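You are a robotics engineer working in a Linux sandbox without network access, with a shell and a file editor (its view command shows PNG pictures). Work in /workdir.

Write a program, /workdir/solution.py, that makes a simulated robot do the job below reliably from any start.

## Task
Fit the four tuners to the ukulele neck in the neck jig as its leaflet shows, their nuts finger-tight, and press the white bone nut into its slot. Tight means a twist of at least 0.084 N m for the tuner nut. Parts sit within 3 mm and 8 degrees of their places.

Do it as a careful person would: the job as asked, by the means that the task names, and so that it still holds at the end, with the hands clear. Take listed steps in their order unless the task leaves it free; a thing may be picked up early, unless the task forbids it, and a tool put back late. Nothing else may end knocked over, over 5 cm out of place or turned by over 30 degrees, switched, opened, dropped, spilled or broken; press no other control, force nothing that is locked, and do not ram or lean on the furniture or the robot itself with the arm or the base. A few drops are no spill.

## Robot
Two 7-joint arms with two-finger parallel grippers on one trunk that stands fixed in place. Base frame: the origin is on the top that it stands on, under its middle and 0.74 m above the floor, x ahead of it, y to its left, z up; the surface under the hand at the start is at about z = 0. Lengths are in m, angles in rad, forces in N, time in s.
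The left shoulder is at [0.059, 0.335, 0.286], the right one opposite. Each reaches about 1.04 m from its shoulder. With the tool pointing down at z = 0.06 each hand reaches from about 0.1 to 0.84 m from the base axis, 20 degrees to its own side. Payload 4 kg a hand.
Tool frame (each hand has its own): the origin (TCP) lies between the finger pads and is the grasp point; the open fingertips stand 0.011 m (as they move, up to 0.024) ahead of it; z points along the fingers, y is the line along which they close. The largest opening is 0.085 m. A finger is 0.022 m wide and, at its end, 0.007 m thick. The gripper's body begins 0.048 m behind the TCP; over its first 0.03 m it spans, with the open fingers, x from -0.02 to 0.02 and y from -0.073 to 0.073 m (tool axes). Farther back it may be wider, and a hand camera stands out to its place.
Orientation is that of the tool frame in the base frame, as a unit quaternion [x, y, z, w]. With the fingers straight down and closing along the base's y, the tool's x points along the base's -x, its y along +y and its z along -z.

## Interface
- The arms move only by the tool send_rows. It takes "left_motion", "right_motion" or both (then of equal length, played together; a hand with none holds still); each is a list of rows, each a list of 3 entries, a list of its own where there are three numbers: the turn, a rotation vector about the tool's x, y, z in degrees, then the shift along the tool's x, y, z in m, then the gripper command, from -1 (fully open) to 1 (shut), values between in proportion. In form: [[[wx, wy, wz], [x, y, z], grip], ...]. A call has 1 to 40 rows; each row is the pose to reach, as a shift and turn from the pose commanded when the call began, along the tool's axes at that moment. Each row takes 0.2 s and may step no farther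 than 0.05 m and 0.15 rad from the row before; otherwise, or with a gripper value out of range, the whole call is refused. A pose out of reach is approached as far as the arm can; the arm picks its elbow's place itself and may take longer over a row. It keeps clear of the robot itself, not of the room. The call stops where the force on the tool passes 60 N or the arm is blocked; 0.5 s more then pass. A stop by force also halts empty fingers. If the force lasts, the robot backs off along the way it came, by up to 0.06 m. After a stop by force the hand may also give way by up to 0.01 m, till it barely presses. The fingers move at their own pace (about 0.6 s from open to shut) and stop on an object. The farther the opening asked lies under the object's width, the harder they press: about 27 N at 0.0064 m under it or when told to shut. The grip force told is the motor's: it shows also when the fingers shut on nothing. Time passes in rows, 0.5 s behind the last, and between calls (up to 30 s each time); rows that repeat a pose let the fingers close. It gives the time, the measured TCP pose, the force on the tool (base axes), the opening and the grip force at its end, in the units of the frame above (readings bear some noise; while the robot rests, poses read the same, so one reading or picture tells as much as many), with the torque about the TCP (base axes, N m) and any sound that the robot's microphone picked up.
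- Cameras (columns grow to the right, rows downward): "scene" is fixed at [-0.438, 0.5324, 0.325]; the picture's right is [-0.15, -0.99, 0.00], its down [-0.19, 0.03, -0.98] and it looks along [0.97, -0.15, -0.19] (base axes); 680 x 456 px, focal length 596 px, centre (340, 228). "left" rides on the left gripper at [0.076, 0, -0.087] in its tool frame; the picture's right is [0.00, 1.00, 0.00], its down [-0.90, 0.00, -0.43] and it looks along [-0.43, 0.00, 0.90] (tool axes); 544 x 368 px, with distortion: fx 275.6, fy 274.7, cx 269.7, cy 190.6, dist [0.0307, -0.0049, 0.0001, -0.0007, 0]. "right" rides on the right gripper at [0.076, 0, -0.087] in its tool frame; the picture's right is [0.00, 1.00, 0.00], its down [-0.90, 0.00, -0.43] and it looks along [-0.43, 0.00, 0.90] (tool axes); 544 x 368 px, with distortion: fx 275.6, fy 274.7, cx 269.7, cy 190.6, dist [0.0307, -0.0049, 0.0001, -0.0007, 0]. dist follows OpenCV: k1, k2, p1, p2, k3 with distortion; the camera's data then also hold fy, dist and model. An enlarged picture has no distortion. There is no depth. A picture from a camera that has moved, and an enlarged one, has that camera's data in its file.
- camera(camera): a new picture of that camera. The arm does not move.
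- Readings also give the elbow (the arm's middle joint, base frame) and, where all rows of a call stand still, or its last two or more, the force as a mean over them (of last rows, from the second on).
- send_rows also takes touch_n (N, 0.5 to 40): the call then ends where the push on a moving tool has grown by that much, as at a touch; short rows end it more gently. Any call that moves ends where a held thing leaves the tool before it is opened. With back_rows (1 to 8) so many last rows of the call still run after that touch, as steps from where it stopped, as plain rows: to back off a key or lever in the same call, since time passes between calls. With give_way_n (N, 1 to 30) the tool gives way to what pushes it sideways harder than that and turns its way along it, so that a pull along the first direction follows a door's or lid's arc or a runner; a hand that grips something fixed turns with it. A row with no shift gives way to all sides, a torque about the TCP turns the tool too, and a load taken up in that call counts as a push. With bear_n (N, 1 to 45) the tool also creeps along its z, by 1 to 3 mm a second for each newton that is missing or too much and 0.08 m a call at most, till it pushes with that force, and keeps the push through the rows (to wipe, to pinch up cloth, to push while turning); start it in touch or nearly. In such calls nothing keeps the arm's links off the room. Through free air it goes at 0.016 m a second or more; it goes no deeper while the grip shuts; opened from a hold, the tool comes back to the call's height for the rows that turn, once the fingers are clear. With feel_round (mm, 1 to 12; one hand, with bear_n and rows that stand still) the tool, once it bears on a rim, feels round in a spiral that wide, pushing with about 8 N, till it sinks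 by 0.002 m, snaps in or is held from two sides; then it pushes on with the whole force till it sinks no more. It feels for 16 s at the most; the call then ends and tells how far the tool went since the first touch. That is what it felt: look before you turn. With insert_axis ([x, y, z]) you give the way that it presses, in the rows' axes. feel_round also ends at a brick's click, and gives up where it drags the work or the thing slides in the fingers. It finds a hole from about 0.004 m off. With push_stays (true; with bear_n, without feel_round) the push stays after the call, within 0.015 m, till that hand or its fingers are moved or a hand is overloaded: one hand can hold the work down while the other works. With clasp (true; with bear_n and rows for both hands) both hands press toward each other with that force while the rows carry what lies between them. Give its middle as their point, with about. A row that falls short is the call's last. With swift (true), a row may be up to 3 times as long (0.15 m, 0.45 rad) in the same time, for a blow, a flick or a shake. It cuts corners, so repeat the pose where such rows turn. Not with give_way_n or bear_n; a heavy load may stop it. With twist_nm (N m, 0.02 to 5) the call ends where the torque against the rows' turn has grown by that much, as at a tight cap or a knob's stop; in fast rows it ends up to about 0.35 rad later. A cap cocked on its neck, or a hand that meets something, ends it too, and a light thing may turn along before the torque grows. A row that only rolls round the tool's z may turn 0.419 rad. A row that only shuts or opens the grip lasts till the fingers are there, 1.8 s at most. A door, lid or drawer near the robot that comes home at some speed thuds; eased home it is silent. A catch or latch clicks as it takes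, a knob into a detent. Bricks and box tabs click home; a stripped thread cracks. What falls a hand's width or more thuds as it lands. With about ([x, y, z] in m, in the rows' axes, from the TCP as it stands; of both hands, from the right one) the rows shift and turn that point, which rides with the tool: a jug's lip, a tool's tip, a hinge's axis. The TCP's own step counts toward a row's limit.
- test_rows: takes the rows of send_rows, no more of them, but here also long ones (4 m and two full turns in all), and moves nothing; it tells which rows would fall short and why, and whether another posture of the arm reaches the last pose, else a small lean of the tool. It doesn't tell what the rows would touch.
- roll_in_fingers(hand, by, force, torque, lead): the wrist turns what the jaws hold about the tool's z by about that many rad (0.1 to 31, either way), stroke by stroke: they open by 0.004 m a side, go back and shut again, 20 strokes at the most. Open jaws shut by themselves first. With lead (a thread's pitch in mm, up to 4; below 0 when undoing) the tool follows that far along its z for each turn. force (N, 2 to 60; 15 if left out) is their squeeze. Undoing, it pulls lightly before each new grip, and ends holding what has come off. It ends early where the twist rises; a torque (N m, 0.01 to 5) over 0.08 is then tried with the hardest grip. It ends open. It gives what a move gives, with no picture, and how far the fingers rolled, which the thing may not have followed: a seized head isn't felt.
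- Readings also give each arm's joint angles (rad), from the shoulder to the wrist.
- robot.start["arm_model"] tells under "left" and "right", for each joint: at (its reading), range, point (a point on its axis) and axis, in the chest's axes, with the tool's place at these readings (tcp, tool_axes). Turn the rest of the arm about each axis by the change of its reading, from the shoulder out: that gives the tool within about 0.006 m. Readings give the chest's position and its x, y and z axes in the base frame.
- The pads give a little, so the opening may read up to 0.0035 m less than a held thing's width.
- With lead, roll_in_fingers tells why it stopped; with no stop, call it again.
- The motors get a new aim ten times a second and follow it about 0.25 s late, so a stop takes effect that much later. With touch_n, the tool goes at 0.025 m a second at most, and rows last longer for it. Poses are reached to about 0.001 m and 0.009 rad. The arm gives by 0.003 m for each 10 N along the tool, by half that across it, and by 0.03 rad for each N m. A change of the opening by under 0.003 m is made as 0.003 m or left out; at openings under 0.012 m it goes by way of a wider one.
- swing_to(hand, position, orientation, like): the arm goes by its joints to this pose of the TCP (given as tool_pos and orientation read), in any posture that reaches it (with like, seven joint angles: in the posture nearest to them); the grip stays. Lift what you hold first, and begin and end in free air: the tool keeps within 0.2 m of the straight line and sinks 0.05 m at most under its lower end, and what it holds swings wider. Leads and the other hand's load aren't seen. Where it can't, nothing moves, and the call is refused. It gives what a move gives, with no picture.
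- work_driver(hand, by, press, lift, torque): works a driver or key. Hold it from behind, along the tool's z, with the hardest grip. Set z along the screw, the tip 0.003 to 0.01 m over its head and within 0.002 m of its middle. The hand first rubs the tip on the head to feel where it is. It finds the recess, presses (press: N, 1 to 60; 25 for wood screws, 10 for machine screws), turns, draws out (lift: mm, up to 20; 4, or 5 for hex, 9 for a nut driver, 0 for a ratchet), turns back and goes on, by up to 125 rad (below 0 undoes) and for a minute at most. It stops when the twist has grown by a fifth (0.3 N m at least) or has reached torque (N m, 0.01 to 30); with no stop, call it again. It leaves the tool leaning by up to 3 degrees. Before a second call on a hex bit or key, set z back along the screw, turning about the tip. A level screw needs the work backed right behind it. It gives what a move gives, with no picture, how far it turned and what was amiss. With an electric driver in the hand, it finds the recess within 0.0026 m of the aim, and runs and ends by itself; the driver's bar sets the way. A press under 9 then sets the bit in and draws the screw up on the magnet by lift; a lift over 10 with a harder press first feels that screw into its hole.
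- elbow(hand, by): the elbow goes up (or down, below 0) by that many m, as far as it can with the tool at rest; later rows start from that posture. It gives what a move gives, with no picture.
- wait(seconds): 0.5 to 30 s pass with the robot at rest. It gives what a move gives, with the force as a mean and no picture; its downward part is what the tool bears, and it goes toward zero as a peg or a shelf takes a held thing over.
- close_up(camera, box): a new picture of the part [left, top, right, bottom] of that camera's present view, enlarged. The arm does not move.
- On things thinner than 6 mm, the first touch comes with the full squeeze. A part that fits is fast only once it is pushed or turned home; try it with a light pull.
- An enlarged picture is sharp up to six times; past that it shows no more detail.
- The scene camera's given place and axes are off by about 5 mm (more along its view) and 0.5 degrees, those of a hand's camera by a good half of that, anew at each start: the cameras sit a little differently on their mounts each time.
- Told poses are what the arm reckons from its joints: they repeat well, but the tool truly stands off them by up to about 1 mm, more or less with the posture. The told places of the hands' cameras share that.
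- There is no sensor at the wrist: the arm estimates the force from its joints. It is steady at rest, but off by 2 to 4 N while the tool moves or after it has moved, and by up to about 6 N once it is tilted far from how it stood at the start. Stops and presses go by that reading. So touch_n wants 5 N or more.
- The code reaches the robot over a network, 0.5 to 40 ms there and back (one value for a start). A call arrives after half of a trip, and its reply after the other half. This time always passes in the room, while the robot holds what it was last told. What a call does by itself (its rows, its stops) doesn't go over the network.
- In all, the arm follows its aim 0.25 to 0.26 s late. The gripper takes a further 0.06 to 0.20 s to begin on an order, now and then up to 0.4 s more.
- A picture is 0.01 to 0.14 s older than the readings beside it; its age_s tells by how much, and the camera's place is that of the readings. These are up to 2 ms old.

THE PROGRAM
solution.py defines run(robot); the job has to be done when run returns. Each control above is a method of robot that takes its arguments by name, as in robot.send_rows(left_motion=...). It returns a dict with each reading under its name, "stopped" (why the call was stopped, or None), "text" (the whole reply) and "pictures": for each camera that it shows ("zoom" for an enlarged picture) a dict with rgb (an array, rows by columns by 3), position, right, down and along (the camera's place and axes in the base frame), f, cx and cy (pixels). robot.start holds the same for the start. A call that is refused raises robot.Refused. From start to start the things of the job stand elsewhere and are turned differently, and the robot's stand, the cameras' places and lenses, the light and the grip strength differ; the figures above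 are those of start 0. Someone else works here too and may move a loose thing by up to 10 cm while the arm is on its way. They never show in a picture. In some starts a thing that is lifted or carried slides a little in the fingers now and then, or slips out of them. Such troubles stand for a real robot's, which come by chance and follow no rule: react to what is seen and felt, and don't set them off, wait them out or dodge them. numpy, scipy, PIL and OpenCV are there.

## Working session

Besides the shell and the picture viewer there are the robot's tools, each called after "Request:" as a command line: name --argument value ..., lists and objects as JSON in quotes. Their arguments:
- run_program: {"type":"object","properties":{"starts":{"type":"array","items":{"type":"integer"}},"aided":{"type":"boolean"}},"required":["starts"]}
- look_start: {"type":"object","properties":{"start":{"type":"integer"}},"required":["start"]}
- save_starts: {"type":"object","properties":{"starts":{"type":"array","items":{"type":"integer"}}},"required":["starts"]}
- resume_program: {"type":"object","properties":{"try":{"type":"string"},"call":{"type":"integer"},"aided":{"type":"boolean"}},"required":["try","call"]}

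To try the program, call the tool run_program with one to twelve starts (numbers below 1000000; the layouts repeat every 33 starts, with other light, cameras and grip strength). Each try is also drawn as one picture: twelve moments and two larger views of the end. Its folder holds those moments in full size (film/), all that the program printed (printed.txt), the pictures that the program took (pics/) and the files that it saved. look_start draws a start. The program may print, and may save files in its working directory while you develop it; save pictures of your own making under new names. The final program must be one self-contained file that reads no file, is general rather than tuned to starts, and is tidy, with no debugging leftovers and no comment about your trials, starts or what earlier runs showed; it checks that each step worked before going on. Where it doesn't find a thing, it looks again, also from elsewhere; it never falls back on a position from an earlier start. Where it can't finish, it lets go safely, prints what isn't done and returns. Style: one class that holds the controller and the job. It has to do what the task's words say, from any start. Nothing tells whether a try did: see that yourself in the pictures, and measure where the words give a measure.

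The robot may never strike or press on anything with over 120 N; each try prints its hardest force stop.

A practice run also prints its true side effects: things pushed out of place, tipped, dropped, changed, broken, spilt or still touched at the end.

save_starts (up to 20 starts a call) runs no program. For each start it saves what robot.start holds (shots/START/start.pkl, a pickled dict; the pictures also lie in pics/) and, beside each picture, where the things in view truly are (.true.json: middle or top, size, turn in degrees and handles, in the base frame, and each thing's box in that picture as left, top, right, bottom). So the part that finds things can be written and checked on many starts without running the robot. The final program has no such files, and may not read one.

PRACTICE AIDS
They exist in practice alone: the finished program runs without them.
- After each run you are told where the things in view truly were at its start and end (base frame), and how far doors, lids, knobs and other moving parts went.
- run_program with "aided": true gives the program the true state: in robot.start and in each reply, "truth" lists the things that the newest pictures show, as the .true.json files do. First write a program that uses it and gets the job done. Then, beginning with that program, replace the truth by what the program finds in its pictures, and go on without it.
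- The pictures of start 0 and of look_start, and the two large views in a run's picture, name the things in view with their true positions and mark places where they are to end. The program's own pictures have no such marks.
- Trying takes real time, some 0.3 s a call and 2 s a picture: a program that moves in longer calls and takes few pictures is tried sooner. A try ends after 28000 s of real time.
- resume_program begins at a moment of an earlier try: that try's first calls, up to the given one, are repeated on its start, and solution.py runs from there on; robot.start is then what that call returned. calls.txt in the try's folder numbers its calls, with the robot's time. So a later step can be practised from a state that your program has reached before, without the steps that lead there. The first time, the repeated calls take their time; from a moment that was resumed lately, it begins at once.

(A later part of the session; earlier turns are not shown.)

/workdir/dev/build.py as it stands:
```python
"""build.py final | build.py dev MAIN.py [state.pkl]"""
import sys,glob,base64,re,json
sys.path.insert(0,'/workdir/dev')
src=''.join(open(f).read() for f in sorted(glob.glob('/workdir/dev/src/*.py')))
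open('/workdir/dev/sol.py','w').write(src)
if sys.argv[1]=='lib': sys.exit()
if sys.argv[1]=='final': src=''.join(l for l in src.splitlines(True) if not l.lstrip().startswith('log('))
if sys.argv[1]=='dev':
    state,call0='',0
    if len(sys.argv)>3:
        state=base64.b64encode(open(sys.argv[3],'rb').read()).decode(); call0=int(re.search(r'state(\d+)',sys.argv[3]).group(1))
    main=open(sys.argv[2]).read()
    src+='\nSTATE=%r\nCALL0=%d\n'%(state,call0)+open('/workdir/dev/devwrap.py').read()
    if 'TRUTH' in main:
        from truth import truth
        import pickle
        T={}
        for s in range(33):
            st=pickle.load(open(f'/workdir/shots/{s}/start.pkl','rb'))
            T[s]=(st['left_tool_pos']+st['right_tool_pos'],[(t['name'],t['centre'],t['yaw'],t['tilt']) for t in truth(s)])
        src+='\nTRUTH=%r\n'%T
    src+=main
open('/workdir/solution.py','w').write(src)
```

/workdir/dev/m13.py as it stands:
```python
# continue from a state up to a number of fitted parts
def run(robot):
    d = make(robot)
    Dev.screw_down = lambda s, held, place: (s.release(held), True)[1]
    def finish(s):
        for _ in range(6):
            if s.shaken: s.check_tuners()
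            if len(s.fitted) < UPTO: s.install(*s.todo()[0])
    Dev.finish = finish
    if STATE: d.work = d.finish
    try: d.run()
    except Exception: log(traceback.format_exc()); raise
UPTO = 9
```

```bash
cd /workdir; cat dev/src/c_fetch.py
```

```text
    def is_fitted(self, name, pose):
        return any(thing.name == name and gap(thing.pose, pose) < 0.009 for thing in self.fitted)

    def is_loose(self, name, pose, slack=0.002):
        """Whether a part seen at this pose can be a loose one of this kit that lies on something."""
        x, y = self.on_jig(pose[:3])[:2]
        if not (-0.47 < x < 0.4 and -0.32 < y < 0.42):
            return False
        if name == "neck":
            return True
        if self.is_fitted(name, pose):
            return False
        if name == "washer" and name not in self.dropped:
            return not self.is_on_jig(pose)
        return any(abs(max(self.levels(pose, margin)) - pose[2]) < slack for margin in (-0.003, 0.003))

    def in_sight(self, view, point):
        """Whether no face lies between the camera and a point."""
        return not any(top[0, 2] > point[2] + 0.009 and encloses(top, unproject(view, project(view, point), top[0, 2]))
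                       for top in self.surfaces())

    def note(self, part, pose, score):
        """Remember a loose thing, unless two close looks have not found it there."""
        apart = {"neck": 0.3, "tuner": 0.02}.get(part.name, 0.014)
        twins, doubts = ([t for t in things if t.name == part.name
                          and gap(t.pose, pose) < apart * (1 if t.part is part or apart < 0.02 else 1.8)]
                         for things in (self.known, self.dismissed))
        if len(doubts) > 1 or not self.is_loose(part.name, pose):
            return
        if not twins:
            self.known.append(SimpleNamespace(name=part.name, part=part, pose=pose, score=score,
                                              misses=[miss for t in doubts for miss in t.misses]))
        elif score >= twins[0].score - 0.05 * (part is twins[0].part):
            twins[0].part, twins[0].pose, twins[0].score = part, pose, score

    def forget(self, *things):
        self.known = [thing for thing in self.known if not any(thing is gone for gone in things)]

    def dismiss(self, *things):
        self.forget(*things)
        self.dismissed += things

    def forms(self, name):
        """The ways that a part may lie."""
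        return [KINDS[name], FALLEN[name]] if name in self.dropped and name in FALLEN else [KINDS[name]]

    def yaws(self, part, step):
        """The ways that a loose part may be turned; the neck lies about along the jig."""
        if part.name == "neck":
            return self.jig[3] + np.radians(np.arange(-90, 91, step))
        return np.arange(0, part.period - 0.01, np.radians(step))

    def note_all(self, view, centre, radius):
        """Remember every loose part that a picture shows round centre."""
        if radius > 0.1 and not any(thing.name == "neck" for thing in self.fitted):
            score, pose = search(view, HEAD, ORANGE, centre * [1, 1, 0], radius, self.yaws(KINDS["neck"], 6), 0.0025)[0]
            if score > KINDS["neck"].score:
                self.note(KINDS["neck"], pose, score)
        for name in {name for name, _ in self.todo()} - {"neck"}:
            levels = self.levels(centre, radius) if name in self.dropped else [0.012 * (name == "washer")]
            for part, z in itertools.product(self.forms(name), np.unique(np.round(levels, 3))):
                for score, pose in sightings(view, part, np.r_[centre[:2], z], radius, self.yaws(part, 12)):
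                    if score > part.score and self.in_sight(view, pose[:3]):
                        self.note(part, pose, score)

    def look_further(self):
        """Look over the next strip of the table."""
        x, y, side = LOOKOUTS[self.lookouts % len(LOOKOUTS)]
        self.lookouts += 1
        ways = []
        for hand, turned, lean in itertools.product(self.jig_for, (0, 1), (0, 0.15, -0.15, 0.3)):
            axes = tool_down(self.jig[3] + np.pi * (side + turned), lean)
            eye = spot(self.jig, x, y, 0) - 0.39 * axes @ turn([0, -0.14, 0])[:, 2]
            ways.append(SimpleNamespace(hand=hand, poses=[(eye - axes @ self.mount[hand][0], axes)],
                                        cost=6 * abs(lean) + 2 * turned * (y != 0)))
        way = self.easiest(ways)
        if way and self.travel(way.hand, *way.poses[0]):
            for left in (0, 0.47):
                view = self.snap(way.hand, left, 0, left + 0.53, 0.53)
                self.note_all(view, unproject(view, np.array(view.size) / 2, 0), 0.24)

    def look_round(self, hand, point):
        """Look from higher up for what lies round a point near the hand."""
        self.spread(hand, 0.085)
        self.rise(hand, 0.17)
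        self.note_all(self.snap(hand, 0, 0, 1, 1), point, 0.15)

    def candidates(self, name):
        """The known things of a kind, after looking further if some are missing; those on the jig go first."""
        needed = sum(step[0] == name for step in self.todo())
        for looks in range(2 * len(LOOKOUTS) + 1):
            things = [thing for thing in self.known if thing.name == name]
            if len(things) >= needed or things and self.lookouts >= len(LOOKOUTS):
                return [thing for thing in things if self.is_on_jig(thing.pose)] or things
            if looks == len(LOOKOUTS):
                self.dropped.add(name)
                self.dismissed = []
            self.look_further()
        raise RuntimeError(f"no {name} was found")

    def pinpoint(self, hand, thing):
        """Measure a thing from the hand above it; false if it isn't there."""
        for washer in [t for t in self.known if t.name == "washer" and gap(t.pose, thing.pose) < 0.07][:1]:
            if self.rack is None:
                self.find_rack(self.look(hand, washer.pose[:3], 0.13), washer.pose)
        if thing.name == "washer":
            return self.pinpoint_washer(hand, thing)
        if thing.name == "neck":
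            return self.pinpoint_neck(hand, thing)
        view = self.look(hand, spot(thing.pose, 0, 0, 8), 0.055)
        self.note_all(view, thing.pose[:3], 0.045)
        found = [(*search(view, part.outline, PALE, thing.pose, 0.01 if part is thing.part else 0.016,
                          self.yaws(part, 4), 0.0006)[0], part) for part in self.forms(thing.name)]
        log("forms", [round(f[0], 2) for f in found])
        score, pose, part = max(found, key=lambda f: f[0] - f[2].score)
        # A tuner may also lie with its button up, which hides some of its outline.
        if score < part.score - 0.06 * (part is FALLEN["tuner"]) or self.is_fitted(thing.name, pose):
            return False
        pose = fit_pose([view], part.outline, pose, [0.001, 0.001, 1e-6, 0.05], PALE, (4, 3, 2))[0]
        if thing.name == "bone nut" and thing.name in self.dropped:
            part, pose = bone_lies(view, part, pose)
        thing.part, thing.pose = part, pose
        return True

    def pinpoint_neck(self, hand, thing):
        view = self.look(hand, spot(thing.pose, 30, 0, 8), 0.11)
        score, pose = search(view, HEAD_NEAR, ORANGE, thing.pose, 0.025, self.yaws(thing.part, 4), 0.0012)[0]
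        if score < thing.part.score:
            return False
        thing.pose = fit_pose([view], HEAD_NEAR, pose, [0.001, 0.001, 1e-6, 0.05], ORANGE, (4, 3, 2))[0]
        return True

    def pinpoint_washer(self, hand, thing):
        """A washer may lie at any height or lean, so it takes two pictures, one from straight above."""
        (position, axes), near = self.aim[hand], thing.pose[:3]
        views = [self.look(hand, near, 0.04)]
        rim = placed(WASHER_RIM, thing.pose)[::6, :3]

        def drawback(shift):
            view = changed(views[0], tcp=position + shift, f=FOCUS, centre=FRAME / 2, size=FRAME)
            mounted(view, self.mount[hand])
            hidden = np.mean([not (visible(view, point) and self.in_sight(view, point)) for point in rim])
            return (self.strain(hand, position + shift, axes) + 10 * hidden
                    + 100 * min(gap(view.eye, near), max(0.03, gap(views[0].eye, near))))

        self.move(hand, position + min((0.08 * heading(a) for a in np.radians(np.arange(0, 360, 15))), key=drawback))
        views.append(self.look(hand, near, 0.04))
        self.move(hand, position)
        fits = [(pose, 0.62) for view in views for pose in streaks(view, near)]
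        spots = [pose for view in views for _, pose in washers(view, near, 0.024)
                 if self.is_loose("washer", pose, 0.016)]
        if spots:
            fits.append(find_washer(views, min(spots, key=lambda s: gap(s, near))))
        if not fits:
            return False
        pose, share = max(fits, key=lambda found: found[1])
        log("washer", round(share, 2), pose)
        pose[4:] *= tilt_of(attitude(pose)) > LEANING
        foot = pose[2] - 0.008 * np.sin(tilt_of(attitude(pose)))
        floor = min(self.levels(pose, 0.009), key=lambda z: abs(z - foot))
        pose[:3] = unproject(views[0], project(views[0], pose[:3]), pose[2] + floor - foot)
        if share < thing.part.score or not self.is_loose("washer", pose, 0.016):
            return False
        thing.pose = pose
        return True

    def find_rack(self, view, near):
        score, pose = search(view, RACK, PINE, near[:3] * [1, 1, 0], 0.09, np.radians(np.arange(0, 180, 2)), 0.001)[0]
        if score > 0.6:
            self.rack = fit_pose([view], RACK, pose, [0.002, 0.002, 1e-6, 0.03], PINE)[0]

    def surfaces(self):
        """The outlines of the level faces that a part may lie on."""
        bodies = [(JIG_TOPS, self.jig)] + [(RACK_TOPS, self.rack)] * (self.rack is not None)
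        bodies += [(NECK_TOPS, thing.pose) for thing in self.known + self.fitted if thing.name == "neck"]
        return [placed(top, pose) for tops, pose in bodies for top in tops]

    def levels(self, point, margin=0.0):
        """The heights of the faces that reach to within margin of a point."""
        return [0.0] + [top[0, 2] for top in self.surfaces() if encloses(top, point, margin)]

    # ------------------------------------------------------------ taking things

    def obstacles(self, point, but=None):
        """Points on top of all that lies round a point."""
        outlines = self.surfaces()
        grid = point[:2] + MM * np.mgrid[-35:36:5, -35:36:5].reshape(2, -1).T
        outlines += [np.array([[*p, *top[0, 2:]]]) for top in outlines if encloses(top, point, 0.04)
                     for p in grid if encloses(top, p)]
        for other in self.known + self.fitted:
            if other is not but and other.name != "neck":
                outlines.append(placed(other.part.outline, other.pose))
                if other.part is KINDS["tuner"] and gap(other.pose, point) > 0.01:
                    outlines.append(placed(POST_TOP[::3], other.pose))
        points = np.vstack(outlines)[:, :3]
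        return points[gap(points.T, point) < 0.35]

    def holds_on(self, thing, part):
        """Where the fingertips can take a part: their place, the tool's axes, its cant, and a cost."""
        if part.name == "washer":
            yield from self.holds_on_washer(thing)
            return
        for turned, (lean, cant) in itertools.product(part.turns, LEANS):
            raised = PAD * abs(lean) + (part.width / 2 + 0.007) * abs(cant)
            yield (spot(thing.pose, *part.hold / MM) + raised * UP, tool_down(thing.pose[3] + turned, lean),
                   cant, 40 * abs(lean) + 90 * abs(cant))

    def holds_on_washer(self, thing):
        """The pads take a washer by its rim; one that lies flat on a face only by their corners."""
        middle, normal = spot(thing.pose, 0, 0, 1), attitude(thing.pose)[:, 2]
        tilt = tilt_of(attitude(thing.pose))
        if tilt > ON_EDGE:
            return
        floor = thing.pose[2] - 0.008 * np.sin(tilt)
        for yaw in bearing(-normal) + np.radians([0, 8, -8]) if tilt else KINDS["washer"].turns:
            sides = [max(self.levels(middle + side * heading(yaw + np.pi / 2))) for side in (-0.009, 0.009)]
            if not tilt and max(sides) > floor - 0.004:
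                # They catch only at some places on the rim, so the hand is turned on after each miss.
                off = abs(wrap(yaw - len(thing.misses) * np.pi / 10, np.pi / 4))
                for lean, cost in ((-0.35, 4), (0.35, 8)):
                    axes = tool_down(yaw, lean)
                    yield middle + 0.0007 * axes[:, 2] - np.sign(lean) * 0.0105 * axes[:, 0], axes, 0, cost + 40 * off
                continue
            for lean, slide in itertools.product((0, 0.15, 0.3, 0.45) if tilt else (0, -0.2, 0.2),
                                                 np.array([0, 2, -2, 4, -4, 6, -6, 8, -8]) * MM):
                axes = tool_down(yaw, lean)
                tips = middle + (0.0025 if tilt else 0.004) * axes[:, 2] + slide * axes[:, 0]
                if lowest(tips, axes) > (floor if tilt else max(sides)):
                    yield tips, axes, 0, 24 * lean ** 2 + 8 * (tilt - lean) ** 2 + 200 * abs(slide)

    def grasps(self, thing, seat):
        """The ways to take a thing and then to bring it to its seat."""
        cost = 0 if thing.part.ready else 60 - 50 * thing.score
        yield from self.grasps_as(thing, thing.part, seat, cost)
        for part in ASIDE:
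            if part.form is thing.part:
                yield from self.grasps_as(thing, part, seat, 25 - 7 * len(thing.misses))
        if thing.name in self.dropped - {"tuner", "neck"}:
            yield from self.rakes(thing, cost + 18 - 2 * len(thing.misses))

    def rakes(self, thing, extra):
        """The ways to draw a low part along under the shut fingertips, to where there is more room."""
        top, lie = placed(thing.part.outline, thing.pose)[:, :3], attitude(thing.pose)
        crest = top[top[:, 2] > top[:, 2].max() - 0.001]
        middle, points = crest.mean(0), self.obstacles(thing.pose[:3], thing)

        def room(shift, floor):
            higher = points[points[:, 2] > floor + 0.001]
            return gap((top[::4] + shift).T[..., None], higher.T).min(initial=0.025)

        # A washer that leans or stands gains by any drag that lays it flat.
        now, drags = room(0 * UP, thing.pose[2]) * (len(crest) == len(top)), []
        for angle, length in itertools.product(np.radians(np.arange(0, 360, 45)), (0.012, 0.024, 0.04)):
            drag = length * heading(self.jig[3] + angle)
            narrowest = min(room(t * drag, thing.pose[2]) for t in np.linspace(0.004 / length, 1, 12))
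            gain = room(drag, max(self.levels(middle + drag, -0.002))) - now
            rolls = tilt_of(lie) > ON_EDGE and abs(drag @ lie[:, 2]) < 0.7 * length
            if gain > 0.003 and narrowest > min(now, 0.002) and not rolls:
                drags.append((100 * length - 400 * gain, drag))
        for (cost, drag), turned in itertools.product(sorted(drags, key=lambda d: d[0])[:3], range(8)):
            axes = tool_down(self.jig[3] + turned * np.pi / 4)
            for x, y in itertools.product((0, 0.006, -0.006, 0.012, -0.012), (0, 0.007, -0.007)):
                tips = middle + axes @ [x, y, 0]
                covered = np.mean(np.all(np.abs((crest - tips) @ axes) < [PAD, 0.007, 1], 1))
                cramped = max(crowding(points, tips + t * drag, axes, 0) for t in (0, 0.5, 1))
                start = tips + fingertip(0) * UP
                for hand in self.jig_for if covered > 0.1 and cramped < 2 * BLOCKED else ():
                    yield SimpleNamespace(hand=hand, thing=thing, held=None, drag=drag,
                                          poses=[(above(start), axes), (start, axes)],
                                          cost=extra + 14 + cost - 6 * covered + cramped / 2 + missed(thing, axes))

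    def rake(self, way):
        hand, start, thing = way.hand, way.poses[1][0], way.thing
        self.spread(hand, 0)
        self.move(hand, above(start) - 0.005 * UP, way.poses[1][1])
        self.fingers(hand, 0)
        self.move(hand, start - 0.003 * UP, step=0.004, touch_n=TOUCH)
        if self.pose(hand)[0][2] < start[2] + 0.012:
            self.play(hand, [self.aim[hand]] * 4, bear_n=5)
            self.move(hand, self.pose(hand)[0] + way.drag - 0.001 * UP, step=0.004, touch_n=2 * TOUCH)
            place = thing.pose[:3] + self.pose(hand)[0] - start
            thing.pose = np.r_[place[:2], max(self.levels(place, -0.002)), thing.pose[3]]
        log("EV rake", way.thing.name, self.on_jig(start) * 1000, way.drag @ attitude(self.jig) * 1000, (self.pose(hand)[0] - start) * 1000)
        thing.misses.append(way.poses[1][1])
        self.rise(hand)

    def grasps_as(self, thing, part, seat, extra):
        pose = thing.pose
        points = self.obstacles(spot(pose, *part.hold / MM), thing)
        for tips, axes, cant, cost in self.holds_on(thing, part):
            cramped = crowding(points, tips, axes, part.width)
            if cramped > BLOCKED:
                continue
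            by_corners = part.name == "washer" and abs((tips - pose[:3]) @ axes[:, 0]) > 0.0095
            wiggles = [t for t in turn(np.outer([-WIGGLE, WIGGLE], UP)) if by_corners
                       and crowding(points, pose[:3] + t @ (tips - pose[:3]), t @ axes, part.width) < 8]
            cost += extra + cramped + missed(thing, axes) + 3 * (2 * by_corners - len(wiggles))
            # The pads square the part up, so that it can be tilted only about their closing line.
            square = turn(axes[:, 1] * (np.r_[pose[4:], 0, 0][:2] @ axes[:2, 1])) @ turn(pose[3] * UP)
            canted = axes @ turn([cant, 0, 0])
            for hand in self.jig_for:
                held = SimpleNamespace(name=thing.name, part=part, hand=hand, thing=thing, axes=axes.T @ square,
                                       offset=(pose[:3] - tips) @ axes + UP * fingertip(part.width),
                                       origin=(tips - canted[:, 2] * fingertip(part.width), canted),
                                       by_corners=by_corners, wiggles=wiggles)
                yaw = bearing(seat[:3] - self.shoulder[hand]) + np.pi if part.period < 2 else None
                poses = [held.origin] + [self.tool_for(held, seat, yaw)] * part.ready
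                yield SimpleNamespace(hand=hand, thing=thing, held=held, cost=cost,
                                      poses=[(above(p), a) for p, a in poses] + poses)

    def tool_for(self, held, seat, yaw=None):
        """The tool's pose that puts the held part at seat; a round part lets the hand face any yaw."""
        axes = attitude(seat) @ held.axes.T
        if yaw is not None:
            axes = turn(UP * (yaw - bearing(-axes[:, 0]))) @ axes
        return seat[:3] - axes @ held.offset, axes

    def holds(self, held):
        return held is not None and self.grip[held.hand] == 1 and abs(self.width(held.hand) - held.part.width) < 0.003

    def approach(self, name, seat):
        """Go above the part that is easiest to take and measure it; gives the way to take it, if it is there."""
        things = self.candidates(name)
        for looks in range(3):
            way = self.easiest([way for thing in things for way in self.grasps(thing, seat)])
            if way is None:
                if name in self.dropped:
                    self.dismiss(*things)
                self.dropped.add(name)
                return None
            (position, axes), (tcp, tool), things = way.poses[0], self.aim[way.hand], [way.thing]
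            if looks and gap(tcp, position) < 0.025 and np.linalg.norm(turn_of(tool @ axes.T)) < 0.3:
                break
            self.fingers(way.hand, 0.07)
            arrived = self.travel(way.hand, position, axes)
            if not arrived or looks < 2 and not (self.pinpoint(way.hand, way.thing) or looks):
                way.thing.misses.append(axes)
                if arrived:
                    self.dismiss(way.thing)
                    self.look_round(way.hand, way.thing.pose[:3])
                return None
        return way

    def fetch(self, name, seat):
        """Pick up a part that can go to seat; gives how it is held."""
        self.dismissed, enough = [], self.lookouts + 3 * len(LOOKOUTS)
        for _ in range(30):
            if self.lookouts > enough:
                break
            way = self.approach(name, seat)
            if way is None:
                continue
            held, thing = way.held, way.thing
            if held is None:
                self.rake(way)
            elif self.grasp(held):
                self.forget(thing)
                self.dismissed = []
                self.vacated += [thing.pose[:3]] * int(thing.pose[2] < 0.003 and name != "neck")
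                in_the_way = name == "tuner" and any(t.name == name and self.is_on_jig(t.pose) for t in self.known)
                if held.part.ready and not in_the_way:
                    return held
                self.set_right(held)
            else:
                thing.misses.append(held.origin[1])
                self.dropped.add(name)
                self.shaken |= name == "tuner" and self.is_on_jig(thing.pose)
                if len(thing.misses) > (16 if thing.part.ready else 5):
                    self.dismiss(thing)
        raise RuntimeError(f"no {name} could be picked up")

    def release(self, held):
        self.fingers(held.hand, held.part.width + (0.015 if held.name == "neck" else 0.008))
        self.aim[held.hand] = self.pose(held.hand)

    def pinch(self, held):
        """Shut the fingers on a part; true if it is between them."""
        hand = held.hand
        if held.name == "washer":
            # A hard squeeze shoots a washer away unless it is held squarely, so a light one comes first.
            for width in (0.019, 0.0135 if held.by_corners else 0.013):
                self.fingers(hand, width)
            position, axes = self.aim[hand]
            for wiggle in held.wiggles:
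                self.move(hand, position, wiggle @ axes)
            self.move(hand, held.origin[0] + 0.004 * UP)
            if self.width(hand) < 0.0139:
                return False
        self.fingers(hand, 0)
        return self.holds(held)

    def grasp(self, held):
        """Go down on a part, shut the fingers and lift it; true if it came along."""
        hand, (position, axes) = held.hand, held.origin
        self.spread(hand, held.part.width + (0.016 if held.name == "neck" else 0.009))
        self.move(hand, above(position) - 0.005 * UP, axes)
        self.move(hand, position - 0.0025 * UP * held.by_corners, step=0.004, touch_n=TOUCH)
        if self.pose(hand)[0][2] < position[2] + 0.002:
            off = (position - self.pose(hand)[0]) * [1, 1, not held.by_corners]
            held.offset = held.offset + off @ axes * [1, 0, 1]
            if self.pinch(held):
                self.held = held
                self.rise(hand, step=0.015)
                if self.holds(held):
                    return True
            self.release(held)
        self.rise(hand)
        return False

    def carry(self, held, position, axes):
        """Take a part to above this pose; the long neck goes straight and keeps its direction."""
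        hand = held.hand
        if held.name != "neck":
            return self.travel(hand, above(position), axes) and self.holds(held)
        self.rise(hand, CARRY + 0.008)
        return self.move(hand, above(position) + 0.008 * UP, axes, step=0.02) and self.holds(held)

    def set_down(self, held, position, axes):
        """Let go of a part with the tool at this pose; false if it is lost or the hand did not get there."""
        hand, steep = held.hand, tilt_of(axes) > STEEP
        if not (self.holds(held) and self.carry(held, position, upright(axes) if steep else axes)):
            return False
        self.move(hand, above(position), axes)
        if self.is_at(hand, above(position), axes):
            self.move(hand, position - 0.0005 * UP, step=0.004, touch_n=2 * TOUCH)
        arrived = self.holds(held) and self.pose(hand)[0][2] < position[2] + 0.004
        if arrived:
            self.release(held)
        self.rise(hand)
        if steep:
            self.move(hand, self.aim[hand][0], upright(axes))
        return arrived

    def put_back(self, held):
        """Return a part to where it was taken from, or else find out where it has got to."""
        hand = held.hand
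        if self.set_down(held, *held.origin):
            held.thing.misses.append(held.origin[1])
            self.known.append(held.thing)
            return
        below = self.pose(hand)[0] * [1, 1, 0]
        if self.holds(held):
            self.move(hand, below, step=0.004, touch_n=TOUCH)
        self.release(held)
        self.dropped.add(held.name)
        self.shaken |= held.name in ("tuner", "neck")
        self.look_round(hand, below)

    def stands(self, held):
        """The ways to set a part down at or near a place that was cleared, stood up if it has fallen."""
        for cleared, shift in itertools.product(self.vacated, [0 * UP] + [heading(a) for a in range(6)]):
            place = cleared * [1, 1, 0] + 0.025 * shift
            points = self.obstacles(place)
            cost = (10 * gap(place, held.origin[0]) + shift @ shift
                    + 1000 * (0.045 - gap(points.T, place).min(initial=0.045))
                    + 100 * max(0, 0.2 - min(gap(place, p) for p in (self.chest, *self.shoulder.values()))))
            for yaw in np.radians(np.arange(0, 360, 30)):
                postures = ([tool_down(yaw, -share * RIGHTING) for share in (0, 0.5, 1)] if held.part.fallen
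                            else [turn(yaw * UP) @ held.origin[1]])
                axes = postures[-1]
                ahead, position = fingertip(held.part.width) * axes[:, 2], place - axes @ held.offset
                position[2] = max(position[2], -lowest(ahead, axes))
                yield SimpleNamespace(hand=held.hand, place=place, yaw=yaw, wrist=position - WRIST * axes[:, 2],
                                      poses=[(above(position), a) for a in postures] + [(position, axes)],
                                      cost=cost + 3 * crowding(points, position + ahead, axes, 0.04))

    def set_right(self, held):
        """Set a part that can't be fitted as it is held down in a free place, to take it anew."""
        self.dropped.add(held.name)
        ways = list(self.stands(held))
        for _ in range(4):
            way = self.easiest(ways)
            log("EV right", held.name, held.part.fallen, way and (way.place, round(way.cost)))
            if way is None or not self.holds(held):
                break
            if self.set_down(held, *way.poses[-1]):
                self.note(KINDS[held.name], np.r_[way.place, way.yaw], 0)
                return
            ways = [other for other in ways if gap(other.wrist, way.wrist) > 0.1]
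        self.put_back(held)

    def measure_held(self, view, held):
        """Correct how the part sits in the fingers by a picture of it."""
        part = held.part
        grip = held.offset + held.axes @ part.hold

        def pose(values):
            return grip + values[:3] + turn(values[3:]) @ (held.offset - grip), turn(values[3:]) @ held.axes

        def shape(values, v):
            offset, axes = pose(values)
            return as_seen(part, v.tcp + v.tool @ offset, v.tool @ axes, v)

        fits = [fit([view], shape, [slide * MM, 0, 0, 0, 0, 0], part.play, part.material, (16, 8, 4, 2))
                for slide in (0, 2.5, -2.5, 5, -5)]
        values = max(fits, key=lambda found: found[1] - 30 * abs(found[0][0]))[0]
        held.offset, held.axes = pose(values)
        log("held", held.name, round(max(f[1] for f in fits), 2), values * 1000)
```

```bash
cd /workdir; cat dev/devwrap.py | head -120; python3 dev/build.py dev dev/m13.py runs/036_start59/state0375.pkl; python3 -m py_compile solution.py; grep -n "state0375\|^#37[0-9] \|^#38[0-9] " runs/036_start59/log.txt | cut -c1-150
```

```text
# ======================= development wrapper (never in the final file)
import pickle, time, base64, traceback, json
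np.set_printoptions(suppress=True, linewidth=200, precision=4)
LOG = open('log.txt', 'w')
def log(*a):
    print(*a, file=LOG); LOG.flush()
class Spy:
    def __init__(s, robot):
        s._r = robot; s.start = robot.start; s.Refused = robot.Refused; s.n = CALL0
    def __getattr__(s, name):
        f = getattr(s._r, name)
        def g(**k):
            s.n += 1
            try: o = f(**k)
            except Exception as e:
                log('#%d %s REFUSED %s' % (s.n, name, e)); raise
            if 'truth' in o and name in ('close_up', 'camera'): s.truth = o['truth']
            if name == 'close_up': return o
            h = k.get('hand') or ('left' if 'left_motion' in k else 'right')
            if name == 'wait': h = getattr(s, 'h', 'left')
            s.h = h
            extra = {a: b for a, b in k.items() if a not in ('hand', 'left_motion', 'right_motion', 'position', 'orientation', 'like')}
            if h + '_tool_pos' in o:
                known = ('time', 'left_', 'right_', 'chest', 'truth')
                rest = ' / '.join(l for l in o['text'].split('\n') if l.strip() and not l.startswith(known) and 'joints allow' not in l)
                log('#%d t%.1f %s %s n%d %s p%s F%s T%s w%.4f f%.0f q%s %s' % (s.n, o['time'], name[:5], h[0], len(k.get(h + '_motion', [])), extra or '', o[h + '_tool_pos'], o[h + '_contact_force'], o[h + '_wrist_torque'] if extra else '', o[h + '_width'], o[h + '_finger_force'], np.round(o[h + '_joint angles'], 2).tolist(), rest[:400]))
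            else: log('#%d %s %s' % (s.n, name, o['text'][:600]))
            return o
        return g
class Dev(UkuleleFitter):
    def snap(s, hand, *box):
        v = UkuleleFitter.snap(s, hand, *box)
        names = [f.name for f in traceback.extract_stack() if f.name not in ('snap', 'look', '<lambda>', '<listcomp>')]
        name = 'v%04d_%s' % (s.robot.n, names[-1])
        d = dict(v.__dict__); d['rgb'] = cv2.imencode('.png', v.rgb.astype(np.uint8)[:, :, ::-1])[1]; d['hand'] = hand
        d['truth'] = self_truth = s.robot.__dict__.get('truth')
        for t in self_truth or []:
            c = np.array(t.get('centre', t.get('middle', [9, 9, 9])))
            if gap(c, v.tcp) < (0.06 if 'neck' in t['name'] else 0.022): log('   truth', {k: b for k, b in t.items() if k not in ('box', 'size', 'handles', 'boxes')}, 'rel tcp', (c - v.tcp) @ v.tool * 1000)
        pickle.dump(d, open(name + '.pkl', 'wb')); log('#%d picture %s' % (s.robot.n, name))
        return v
    def pinpoint(s, hand, thing):
        before = thing.pose.copy(); ok = UkuleleFitter.pinpoint(s, hand, thing); log('pinpoint', thing.name, ok, before, thing.pose, '' if thing.part.ready else thing.part.fallen); return ok
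    def look_further(s):
        UkuleleFitter.look_further(s); log('known', s.brief())
    def brief(s):
        return ' '.join('%s%s:%.2f(%.3f,%.3f,%.0f)' % (t.name[:2], '' if t.part.ready else t.part.fallen, t.score, *t.pose[:2], t.pose[2] * 1000) for t in s.known)
    def grasp(s, held):
        log('grasp', held.hand, held.name, held.origin[0], 'z axis', held.origin[1][:, 2], 'offset', held.offset * 1000); ok = UkuleleFitter.grasp(s, held); log('grasped', ok); return ok
    def install(s, name, place):
        s.save('before %s %s' % (name, place)); UkuleleFitter.install(s, name, place)
    def put_back(s, held):
        log('PUT BACK', held.name); UkuleleFitter.put_back(s, held)
    def look_round(s, hand, point):
        UkuleleFitter.look_round(s, hand, point); log('LOOKED ROUND', s.brief())
    def withdraw(s):
        s.save('end'); UkuleleFitter.withdraw(s)
    def save(s, tag):
        d = {k: v for k, v in s.__dict__.items() if k not in ('robot', 'work')}
        d['now'] = {k: v for k, v in d['now'].items() if k not in ('pictures', 'truth')}
        pickle.dump(d, open('state%04d.pkl' % s.robot.n, 'wb')); log('== state', s.robot.n, tag)
def make(robot):
    spy = Spy(robot)
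    if STATE:
        d = Dev.__new__(Dev); d.held = None; d.snapped = False; d.__dict__.update(pickle.loads(base64.b64decode(STATE))); d.robot = spy
        for k, b in dict(dismissed=[], dropped=set(), vacated=[], shaken=False).items(): d.__dict__.setdefault(k, b)
        d.held = None
        for t in d.known + d.fitted:
            p = t.__dict__.get('part')
            t.part = KINDS[t.name] if p is None or p.ready else [q for q in [*FALLEN.values(), UPSIDE_DOWN] if q.outline.shape == p.outline.shape and np.allclose(q.outline, p.outline)][0]
        for t, (n, p) in zip(d.fitted, STEPS): t.__dict__.setdefault('place', p)
        return d
    return Dev(spy)
558:#370 picture v0370_insert
561:#371 t758.7 send_ r n3  p[0.3402, 0.0144, 0.0835] F[-0.3, -3.0, -3.2] T w0.0143 f38 q[0.7, 0.77, -0.07, 1.55, -0.18, 1.1, 2.59] 
562:#372 t762.1 send_ r n13 {'touch_n': 7.0} p[0.3404, 0.0143, 0.0624] F[0.2, -3.5, -0.6] T[0.54, 0.16, -0.23] w0.0143 f38 q[0.7, 0.8, -0.07, 1.56, -0
564:#373 t763.0 send_ r n1  p[0.3404, 0.0143, 0.0623] F[0.1, -3.5, -1.0] T w0.0235 f0 q[0.7, 0.8, -0.07, 1.56, -0.18, 1.06, 2.59] 
565:#374 t763.7 send_ r n1  p[0.3397, 0.0142, 0.0923] F[-0.9, -2.4, -2.5] T w0.0235 f0 q[0.7, 0.75, -0.08, 1.55, -0.17, 1.12, 2.57] 
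568:#375 picture v0375_shows
571:#376 t769.1 swing r n0  p[0.3185, -0.173, 0.3026] F[-0.8, -1.8, -1.4] T w0.0235 f0 q[0.58, 0.0, 0.04, 1.87, -0.0, 1.26, 1.03] 
572:#377 picture v0377_look_further
573:#378 picture v0378_look_further
575:#379 t787.5 swing r n0  p[0.3182, -0.363, 0.3019] F[0.2, -1.4, -1.1] T w0.0235 f0 q[-0.08, -0.09, 0.05, 1.97, 0.0, 1.27, 1.7] 
576:#380 picture v0380_look_further
577:#381 picture v0381_look_further
579:#382 t799.0 swing r n0  p[0.3175, 0.2076, 0.3019] F[0.0, -2.0, -1.5] T w0.0235 f0 q[1.1, 0.74, -0.05, 0.78, 0.04, 1.62, 0.44] 
580:#383 picture v0383_look_further
581:#384 picture v0384_look_further
583:#385 t811.7 swing r n0  p[0.4281, 0.0872, 0.3022] F[-0.7, -0.7, -0.1] T w0.0235 f0 q[0.83, 0.61, -0.03, 1.01, 0.01, 1.51, 0.72] 
584:#386 picture v0386_look_further
585:#387 picture v0387_look_further
587:#388 t822.3 swing r n0  p[0.4281, -0.1025, 0.3021] F[0.2, -1.1, -1.3] T w0.0235 f0 q[0.53, 0.31, -0.02, 1.5, 0.0, 1.33, 1.02] 
588:#389 picture v0389_look_further
```

Request:
resume_program --try "036_start59" --call 375

```text
start 59: the program ran to its end; ended at 1067 s after 100 calls; force stops 0; side effects: none; picture: runs/038_start59/film.png
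truly, at the start (base frame, m): ukulele neck middle [0.444, 0.18, 0.011], turned -86.0 degrees; ukulele tuner middle [0.14, -0.167, 0.021], turned -24.0 degrees; brass tuner washer middle [0.4, -0.14, 0.015], turned -90.0 degrees; ukulele tuner middle [0.199, -0.239, 0.021], turned -99.0 degrees; brass tuner washer middle [0.402, -0.18, 0.015], turned -85.0 degrees; ukulele tuner middle [0.233, -0.36, 0.021], turned -167.0 degrees; brass tuner washer middle [0.4, -0.22, 0.015], turned -90.0 degrees; ukulele tuner middle [0.276, -0.221, 0.021], turned 2.0 degrees; brass tuner washer middle [0.402, -0.259, 0.015], turned -79.0 degrees; tuner nut middle [0.494, -0.259, 0.003], turned 3.0 degrees; tuner nut middle [0.24, 0.048, 0.003], turned -10.0 degrees; tuner nut middle [0.176, -0.048, 0.003], turned 106.0 degrees; tuner nut middle [0.312, -0.2, 0.003], turned -29.0 degrees; white bone nut middle [0.296, -0.129, 0.005], turned 178.0 degrees; tuner leaflet middle [0.622, 0.016, 0.133], turned -88.0 degrees; pickup leaflet middle [0.629, -0.6, 0.133], turned -90.0 degrees
truly, at the end (base frame, m): ukulele neck middle [0.319, 0.113, 0.034], turned -90.0 degrees; ukulele tuner middle [0.352, -0.034, 0.033], turned -90.0 degrees; brass tuner washer middle [0.34, -0.033, 0.037], turned -104.0 degrees; ukulele tuner middle [0.288, -0.034, 0.033], turned 90.0 degrees; brass tuner washer middle [0.3, -0.034, 0.037], turned -52.0 degrees; ukulele tuner middle [0.288, 0.014, 0.033], turned 90.0 degrees; brass tuner washer middle [0.341, 0.014, 0.037], turned 165.0 degrees; ukulele tuner middle [0.352, 0.014, 0.033], turned -90.0 degrees; brass tuner washer middle [0.3, 0.014, 0.037], turned 103.0 degrees; tuner nut middle [0.494, -0.259, 0.003], turned 3.0 degrees; tuner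 nut middle [0.24, 0.048, 0.003], turned -10.0 degrees; tuner nut middle [0.176, -0.048, 0.003], turned 106.0 degrees; tuner nut middle [0.312, -0.2, 0.003], turned -29.0 degrees; white bone nut middle [0.296, -0.129, 0.005], turned 178.0 degrees; tuner leaflet middle [0.622, 0.016, 0.133], turned -88.0 degrees
Not done: nut, nut, nut, nut, bone nut.
```

```bash
cd /workdir; grep -v "^#.*\(send_\|swing\|picture\)" runs/038_start59/log.txt | grep -v "^known" | cut -c1-200 | head -80; grep -c look_further runs/038_start59/log.txt
```

```text
== state 375 before washer (24, 20)
washer 0.62 [ 0.3863 -0.1734  0.014   0.     -1.5699  0.0528]
pinpoint washer True [ 0.3866 -0.1771  0.006   0.    ] [ 0.3863 -0.1734  0.014   0.     -1.5699  0.0528] 
washer 0.62 [ 0.3819 -0.1732  0.022   0.      1.5699  0.0518]
pinpoint washer True [ 0.3863 -0.1734  0.014   0.     -1.5699  0.0528] [ 0.3819 -0.1732  0.022   0.      1.5699  0.0518] 
EV rake washer [-165.2318  -55.3219   53.4008] [28.2843 28.2843  0.    ] [-28.0572  27.9194  -8.8818]
washer 0.89 [ 0.3748 -0.1636  0.0028  0.      0.1057 -0.4412]
pinpoint washer True [ 0.3539 -0.1453  0.      0.    ] [ 0.3747 -0.1637  0.0035  0.      0.1057 -0.4412] 
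washer 0.94 [ 0.3744 -0.1633  0.0038 -0.     -0.0854 -0.403 ]
pinpoint washer True [ 0.3747 -0.1637  0.0035  0.      0.1057 -0.4412] [ 0.3747 -0.1632  0.0032 -0.     -0.0854 -0.403 ] 
grasp right washer [ 0.3663 -0.1626  0.0258] z axis [ 0.  0. -1.] offset [-8.3965 -0.0557 22.5813]
grasped True
held washer 0.73 [ 0.1965  0.1181  0.1208 -0.7331  6.6897 -0.    ]
mark 0.47 [-0.37    0.2217 -0.0009  0.    ]
short washer [0.5713 0.1309 0.4064]
shows 0.98 0.9
== state 473 end
30
```

```bash
cd /workdir; cat dev/src/d_job.py
```

```text
    # ------------------------------------------------------------ putting things in

    def seat(self, name, place, hand=None):
        """The pose that a part is let down to, as this hand reckons it."""
        jig = self.jig_for.get(hand, self.jig)
        turned = np.copysign(np.pi / 2, place[1]) if name == "tuner" else 0.0
        return np.r_[spot(jig, *place, FITTINGS[name].z), jig[3] + turned]

    def facing(self, held, seat):
        """The best yaw of the hand for a round part at a post; None for the other parts."""
        if held.part.period > 2:
            return None
        points, ways = self.obstacles(seat[:3]), []
        for turned in np.radians(np.arange(-135, 136, 15)):
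            yaw = bearing(self.shoulder[held.hand] - seat[:3]) + turned
            strokes = (0, 0.8, 1.6, 2.4) if held.name == "nut" else (0,)
            poses = [self.tool_for(held, seat, yaw - stroke) for stroke in strokes]
            tips = poses[0][0] + poses[0][1][:, 2] * fingertip(0.016)
            cost = crowding(points[points[:, 2] > 0.04], tips, poses[0][1], 0.016)
            ways.append(SimpleNamespace(hand=held.hand, poses=poses, yaw=yaw,
                                        cost=cost + abs(turned) * (held.name == "nut")))
        way = self.easiest(ways)
        if way is None:
            raise RuntimeError("a post is out of reach")
        return way.yaw

    def sight(self, view, held, place):
        """The seat of a part, corrected by where a picture shows the mark of its place."""
        how, seat = FITTINGS[held.name], self.seat(held.name, place, held.hand)
        jig = self.jig_for[held.hand]
        on_post = held.part.period < 2
        guess = np.r_[spot(jig, *np.multiply(place, on_post), how.mark_z), jig[3]]
        mark, share = max((fit_pose([view], mark, guess, [0.001, 0.001, 1e-4, 0.004], how.material, (16, 8, 4, 2))
                           for mark in how.marks), key=lambda found: found[1])
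        log("mark", round(share, 2), (mark - guess) * 1000)
        if share < 0.4 or gap(mark, guess) > 0.003:
            return seat
        return np.r_[mark[:3] + turn(UP * (mark[3] - guess[3])) @ (seat[:3] - guess[:3]), seat[3] + mark[3] - guess[3]]

    def insert(self, held, place):
        """Bring a part over its place, measure both and let it down; true if it went in."""
        hand, how, seat = held.hand, FITTINGS[held.name], self.seat(held.name, place, held.hand)
        yaw = self.facing(held, seat)
        if not self.carry(held, *self.tool_for(held, seat, yaw)):
            return False
        for _ in range(2):
            position, axes = self.tool_for(held, seat, yaw)
            # A camera that leans over a round part sees the post only if the part stands off it.
            aside = -how.hover * axes[:, 2] * [1, 1, 0] * (yaw is not None and axes[2, 0] > 0)
            self.move(hand, position + how.hover * UP + aside, axes, step=0.02)
            if not self.holds(held):
                return False
            view = self.look(hand, spot(seat, how.field[0] / MM, 0, how.field[1] / MM) + aside / 2, how.field[2])
            self.measure_held(view, held)
            position, axes = self.tool_for(held, self.sight(view, held, place), yaw)
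            self.move(hand, position + how.entry * UP, axes, step=0.01)
            if not self.holds(held):
                return False
            position[2] += max(0, seat[2] - lowest(position + fingertip(self.width(hand)) * axes[:, 2], axes))
            self.move(hand, position - 0.003 * UP, step=0.002, touch_n=5 if held.name == "neck" else TOUCH)
            log("short", held.name, (self.pose(hand)[0] - position) * 1000)
            if self.pose(hand)[0][2] > position[2] + how.slack and held.name != "neck" and self.holds(held):
                self.play(hand, [self.aim[hand]] * 4, bear_n=8, feel_round=3)
                log("felt", (self.pose(hand)[0] - position) * 1000)
            if self.pose(hand)[0][2] <= position[2] + how.slack or not self.holds(held):
                return self.holds(held)
            self.move(hand, self.aim[hand][0] + 0.004 * UP)
            self.aim[hand] = self.pose(hand)
            self.rise(hand, position[2] + how.hover, step=0.01)
        return False

    def press(self, hand, place, z, force, opening=0.0):
        """Press the fingertips down on a point of the jig; gives by how much they stay above it."""
        jig = self.jig_for[hand]
        position = spot(jig, *place, z) + fingertip(opening) * UP
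        way = self.easiest([SimpleNamespace(hand=hand, cost=0, poses=[(position, tool_down(jig[3] + turned))])
                            for turned in np.radians([0, 90, 180, 270])])
        if way is None or not self.travel(hand, above(position) + 0.005 * UP, way.poses[0][1]):
            raise RuntimeError("the work is out of reach")
        self.fingers(hand, opening)
        self.move(hand, position - 0.002 * UP, step=0.004, touch_n=TOUCH)
        self.play(hand, [self.aim[hand]] * 10, bear_n=force)
        height = self.pose(hand)[0][2] - position[2]
        log("pressed", height * 1000, self.snapped)
        self.rise(hand)
        self.aim[hand] = self.pose(hand)
        return height

    def shows(self, hand, name, place):
        """Whether a picture from the hand above shows a part in its place."""
        seat, part = self.seat(name, place, hand), KINDS[name]
        view = self.look(hand, seat[:3] + 0.015 * UP, 0.09 if name == "neck" else 0.045)
        yaws = self.yaws(part, 6) if name == "nut" else [seat[3]]
        score, pose = max((search(view, FITTINGS[name].rim, weights, seat, 0.008, yaws, 0.0004)[0]
                           for weights in part.material.reshape(3, -1).T), key=lambda found: found[0])
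        log("shows", round(score, 2), round(gap(pose, seat) * 1000, 1))
        return score > 0.5 and gap(pose, seat) < 0.0028

    def fell_in(self, held, place):
        """Whether a part that slipped out of the fingers above its place has dropped into it."""
        hand, seat = held.hand, self.seat(held.name, place, held.hand)
        if self.holds(held) or gap(self.pose(hand)[0] + self.pose(hand)[1] @ held.offset, seat) > 0.01:
            return False
        self.release(held)
        self.rise(hand)
        return self.shows(hand, held.name, place)

    def screw_down(self, held, place):
        """Turn the held nut till the twist is reached twice in a row; true if it is then down."""
        hand, axes = held.hand, self.aim[held.hand][1]
        bottom = spot(self.jig_for[hand], *place, WASHER_TOP + 1.3) + fingertip(KINDS["nut"].width) * UP
        if tilt_of(axes) > 0.03 or not self.holds(held):
            self.release(held)
            self.move(hand, bottom + THREAD * MM * UP, upright(axes), step=0.003)
        turned, stops = 0.0, 0
        while stops < 2 and turned < 60:
            by = 2.0 if stops else 7.0
            if turned:
                position = self.aim[hand][0] if gap(self.aim[hand][0], bottom) < 0.003 else bottom
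                self.move(hand, np.r_[position[:2], bottom[2] + (by - 2) / (2 * np.pi) * PITCH * MM])
            self.order(hand, "roll_in_fingers", self.aim[hand],
                       {"hand": hand, "by": by, "force": 20, "torque": TWIST, "lead": PITCH})
            self.spread(hand, KINDS["nut"].width + 0.008)
            self.aim[hand] = self.pose(hand)
            rolled = self.now["fingers rolled"]
            turned += max(rolled, 0.5)
            stops = stops + 1 if "torque asked" in (self.now["stopped"] or "") and (not stops or rolled < 0.3) else 0
            log("rolled", turned, stops, (self.pose(hand)[0] - bottom) * 1000)
        return stops == 2 and turned / (2 * np.pi) * PITCH > THREAD - 1.5

    def secure(self, held, place):
        """Let go of a part that is in, finish it as its kind needs, and check that it sits."""
        hand = held.hand
        if held.name == "nut":
            tight = self.screw_down(held, place)
            self.rise(hand)
            return tight
        self.release(held)
        self.rise(hand)
        if held.name == "tuner":
            return self.shows(hand, held.name, place)
        if held.name == "neck":
            return any(self.press(hand, place, HEAD_TOP, force) < 0.0015 for force in (10, 20))
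        if held.name == "washer":
            if self.shows(hand, held.name, place):
                return True
            self.press(hand, place, WASHER_TOP, 8, 0.0105)
            return self.shows(hand, held.name, place)
        for force in (22, 35):
            self.press(hand, place, BONE_TOP, force)
            if self.snapped:
                return True
        return False

    # ------------------------------------------------------------ the job

    def todo(self):
        done = [(thing.name, thing.place) for thing in self.fitted]
        return [step for step in STEPS if step not in done]

    def install(self, name, place):
        """Fetch a part and fit it; one that is lost or does not go in is left for another try."""
        held = self.fetch(name, self.seat(name, place))
        hand, self.snapped = held.hand, False
        if self.insert(held, place) or self.fell_in(held, place):
            position, axes = self.pose(hand)
            if self.secure(held, place):
                self.fitted.append(SimpleNamespace(name=name, place=place, part=held.part, pose=self.seat(name, place),
                                                   seen_from=(hand, above(position), axes)))
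                return
            if name == "nut":
                raise RuntimeError("a nut would not go down its thread")
            self.travel(hand, above(position), axes)
            self.grasp(changed(held, origin=(position, axes), wiggles=[]))
        self.put_back(held)

    def check_tuners(self):
        """Take the tuners that no longer sit in their pockets for loose ones again."""
        self.shaken = False
        for tuner in list(self.fitted):
            hand = tuner.seen_from[0]
            if self.travel(*tuner.seen_from) and not self.shows(hand, tuner.name, tuner.place):
                log("EV unseated", tuner.place)
                self.fitted = [thing for thing in self.fitted if thing is not tuner]
                self.dropped.add("tuner")
                self.look_round(hand, tuner.pose[:3])

    def work(self):
        self.find_jig()
        for hand in reversed(HANDS):
            if gap(self.shoulder[hand], self.jig) < 0.68:
                self.calibrate(hand)
        for _ in range(3):
            self.look_further()
        self.finish()

    def finish(self):
        for _ in range(2 * len(STEPS)):
            if self.shaken:
                self.check_tuners()
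            if self.todo():
                self.install(*self.todo()[0])

    def withdraw(self):
        """Set down what is still held and take the hands away from the work."""
        if self.holds(self.held):
            self.put_back(self.held)
        if self.active is not None:
            self.rise(self.active, CLEAR)
            self.fingers(self.active, 0.085)

    def run(self):
        for stage in (self.work, self.withdraw):
            try:
                stage()
            except Exception as trouble:
                print(f"Stopped: {trouble}.")
        left = [name for name, _ in self.todo()]
        print("Not done: " + ", ".join(left) + "." if left else "The tuners and the bone nut are fitted.")


def run(robot):
    UkuleleFitter(robot).run()
```

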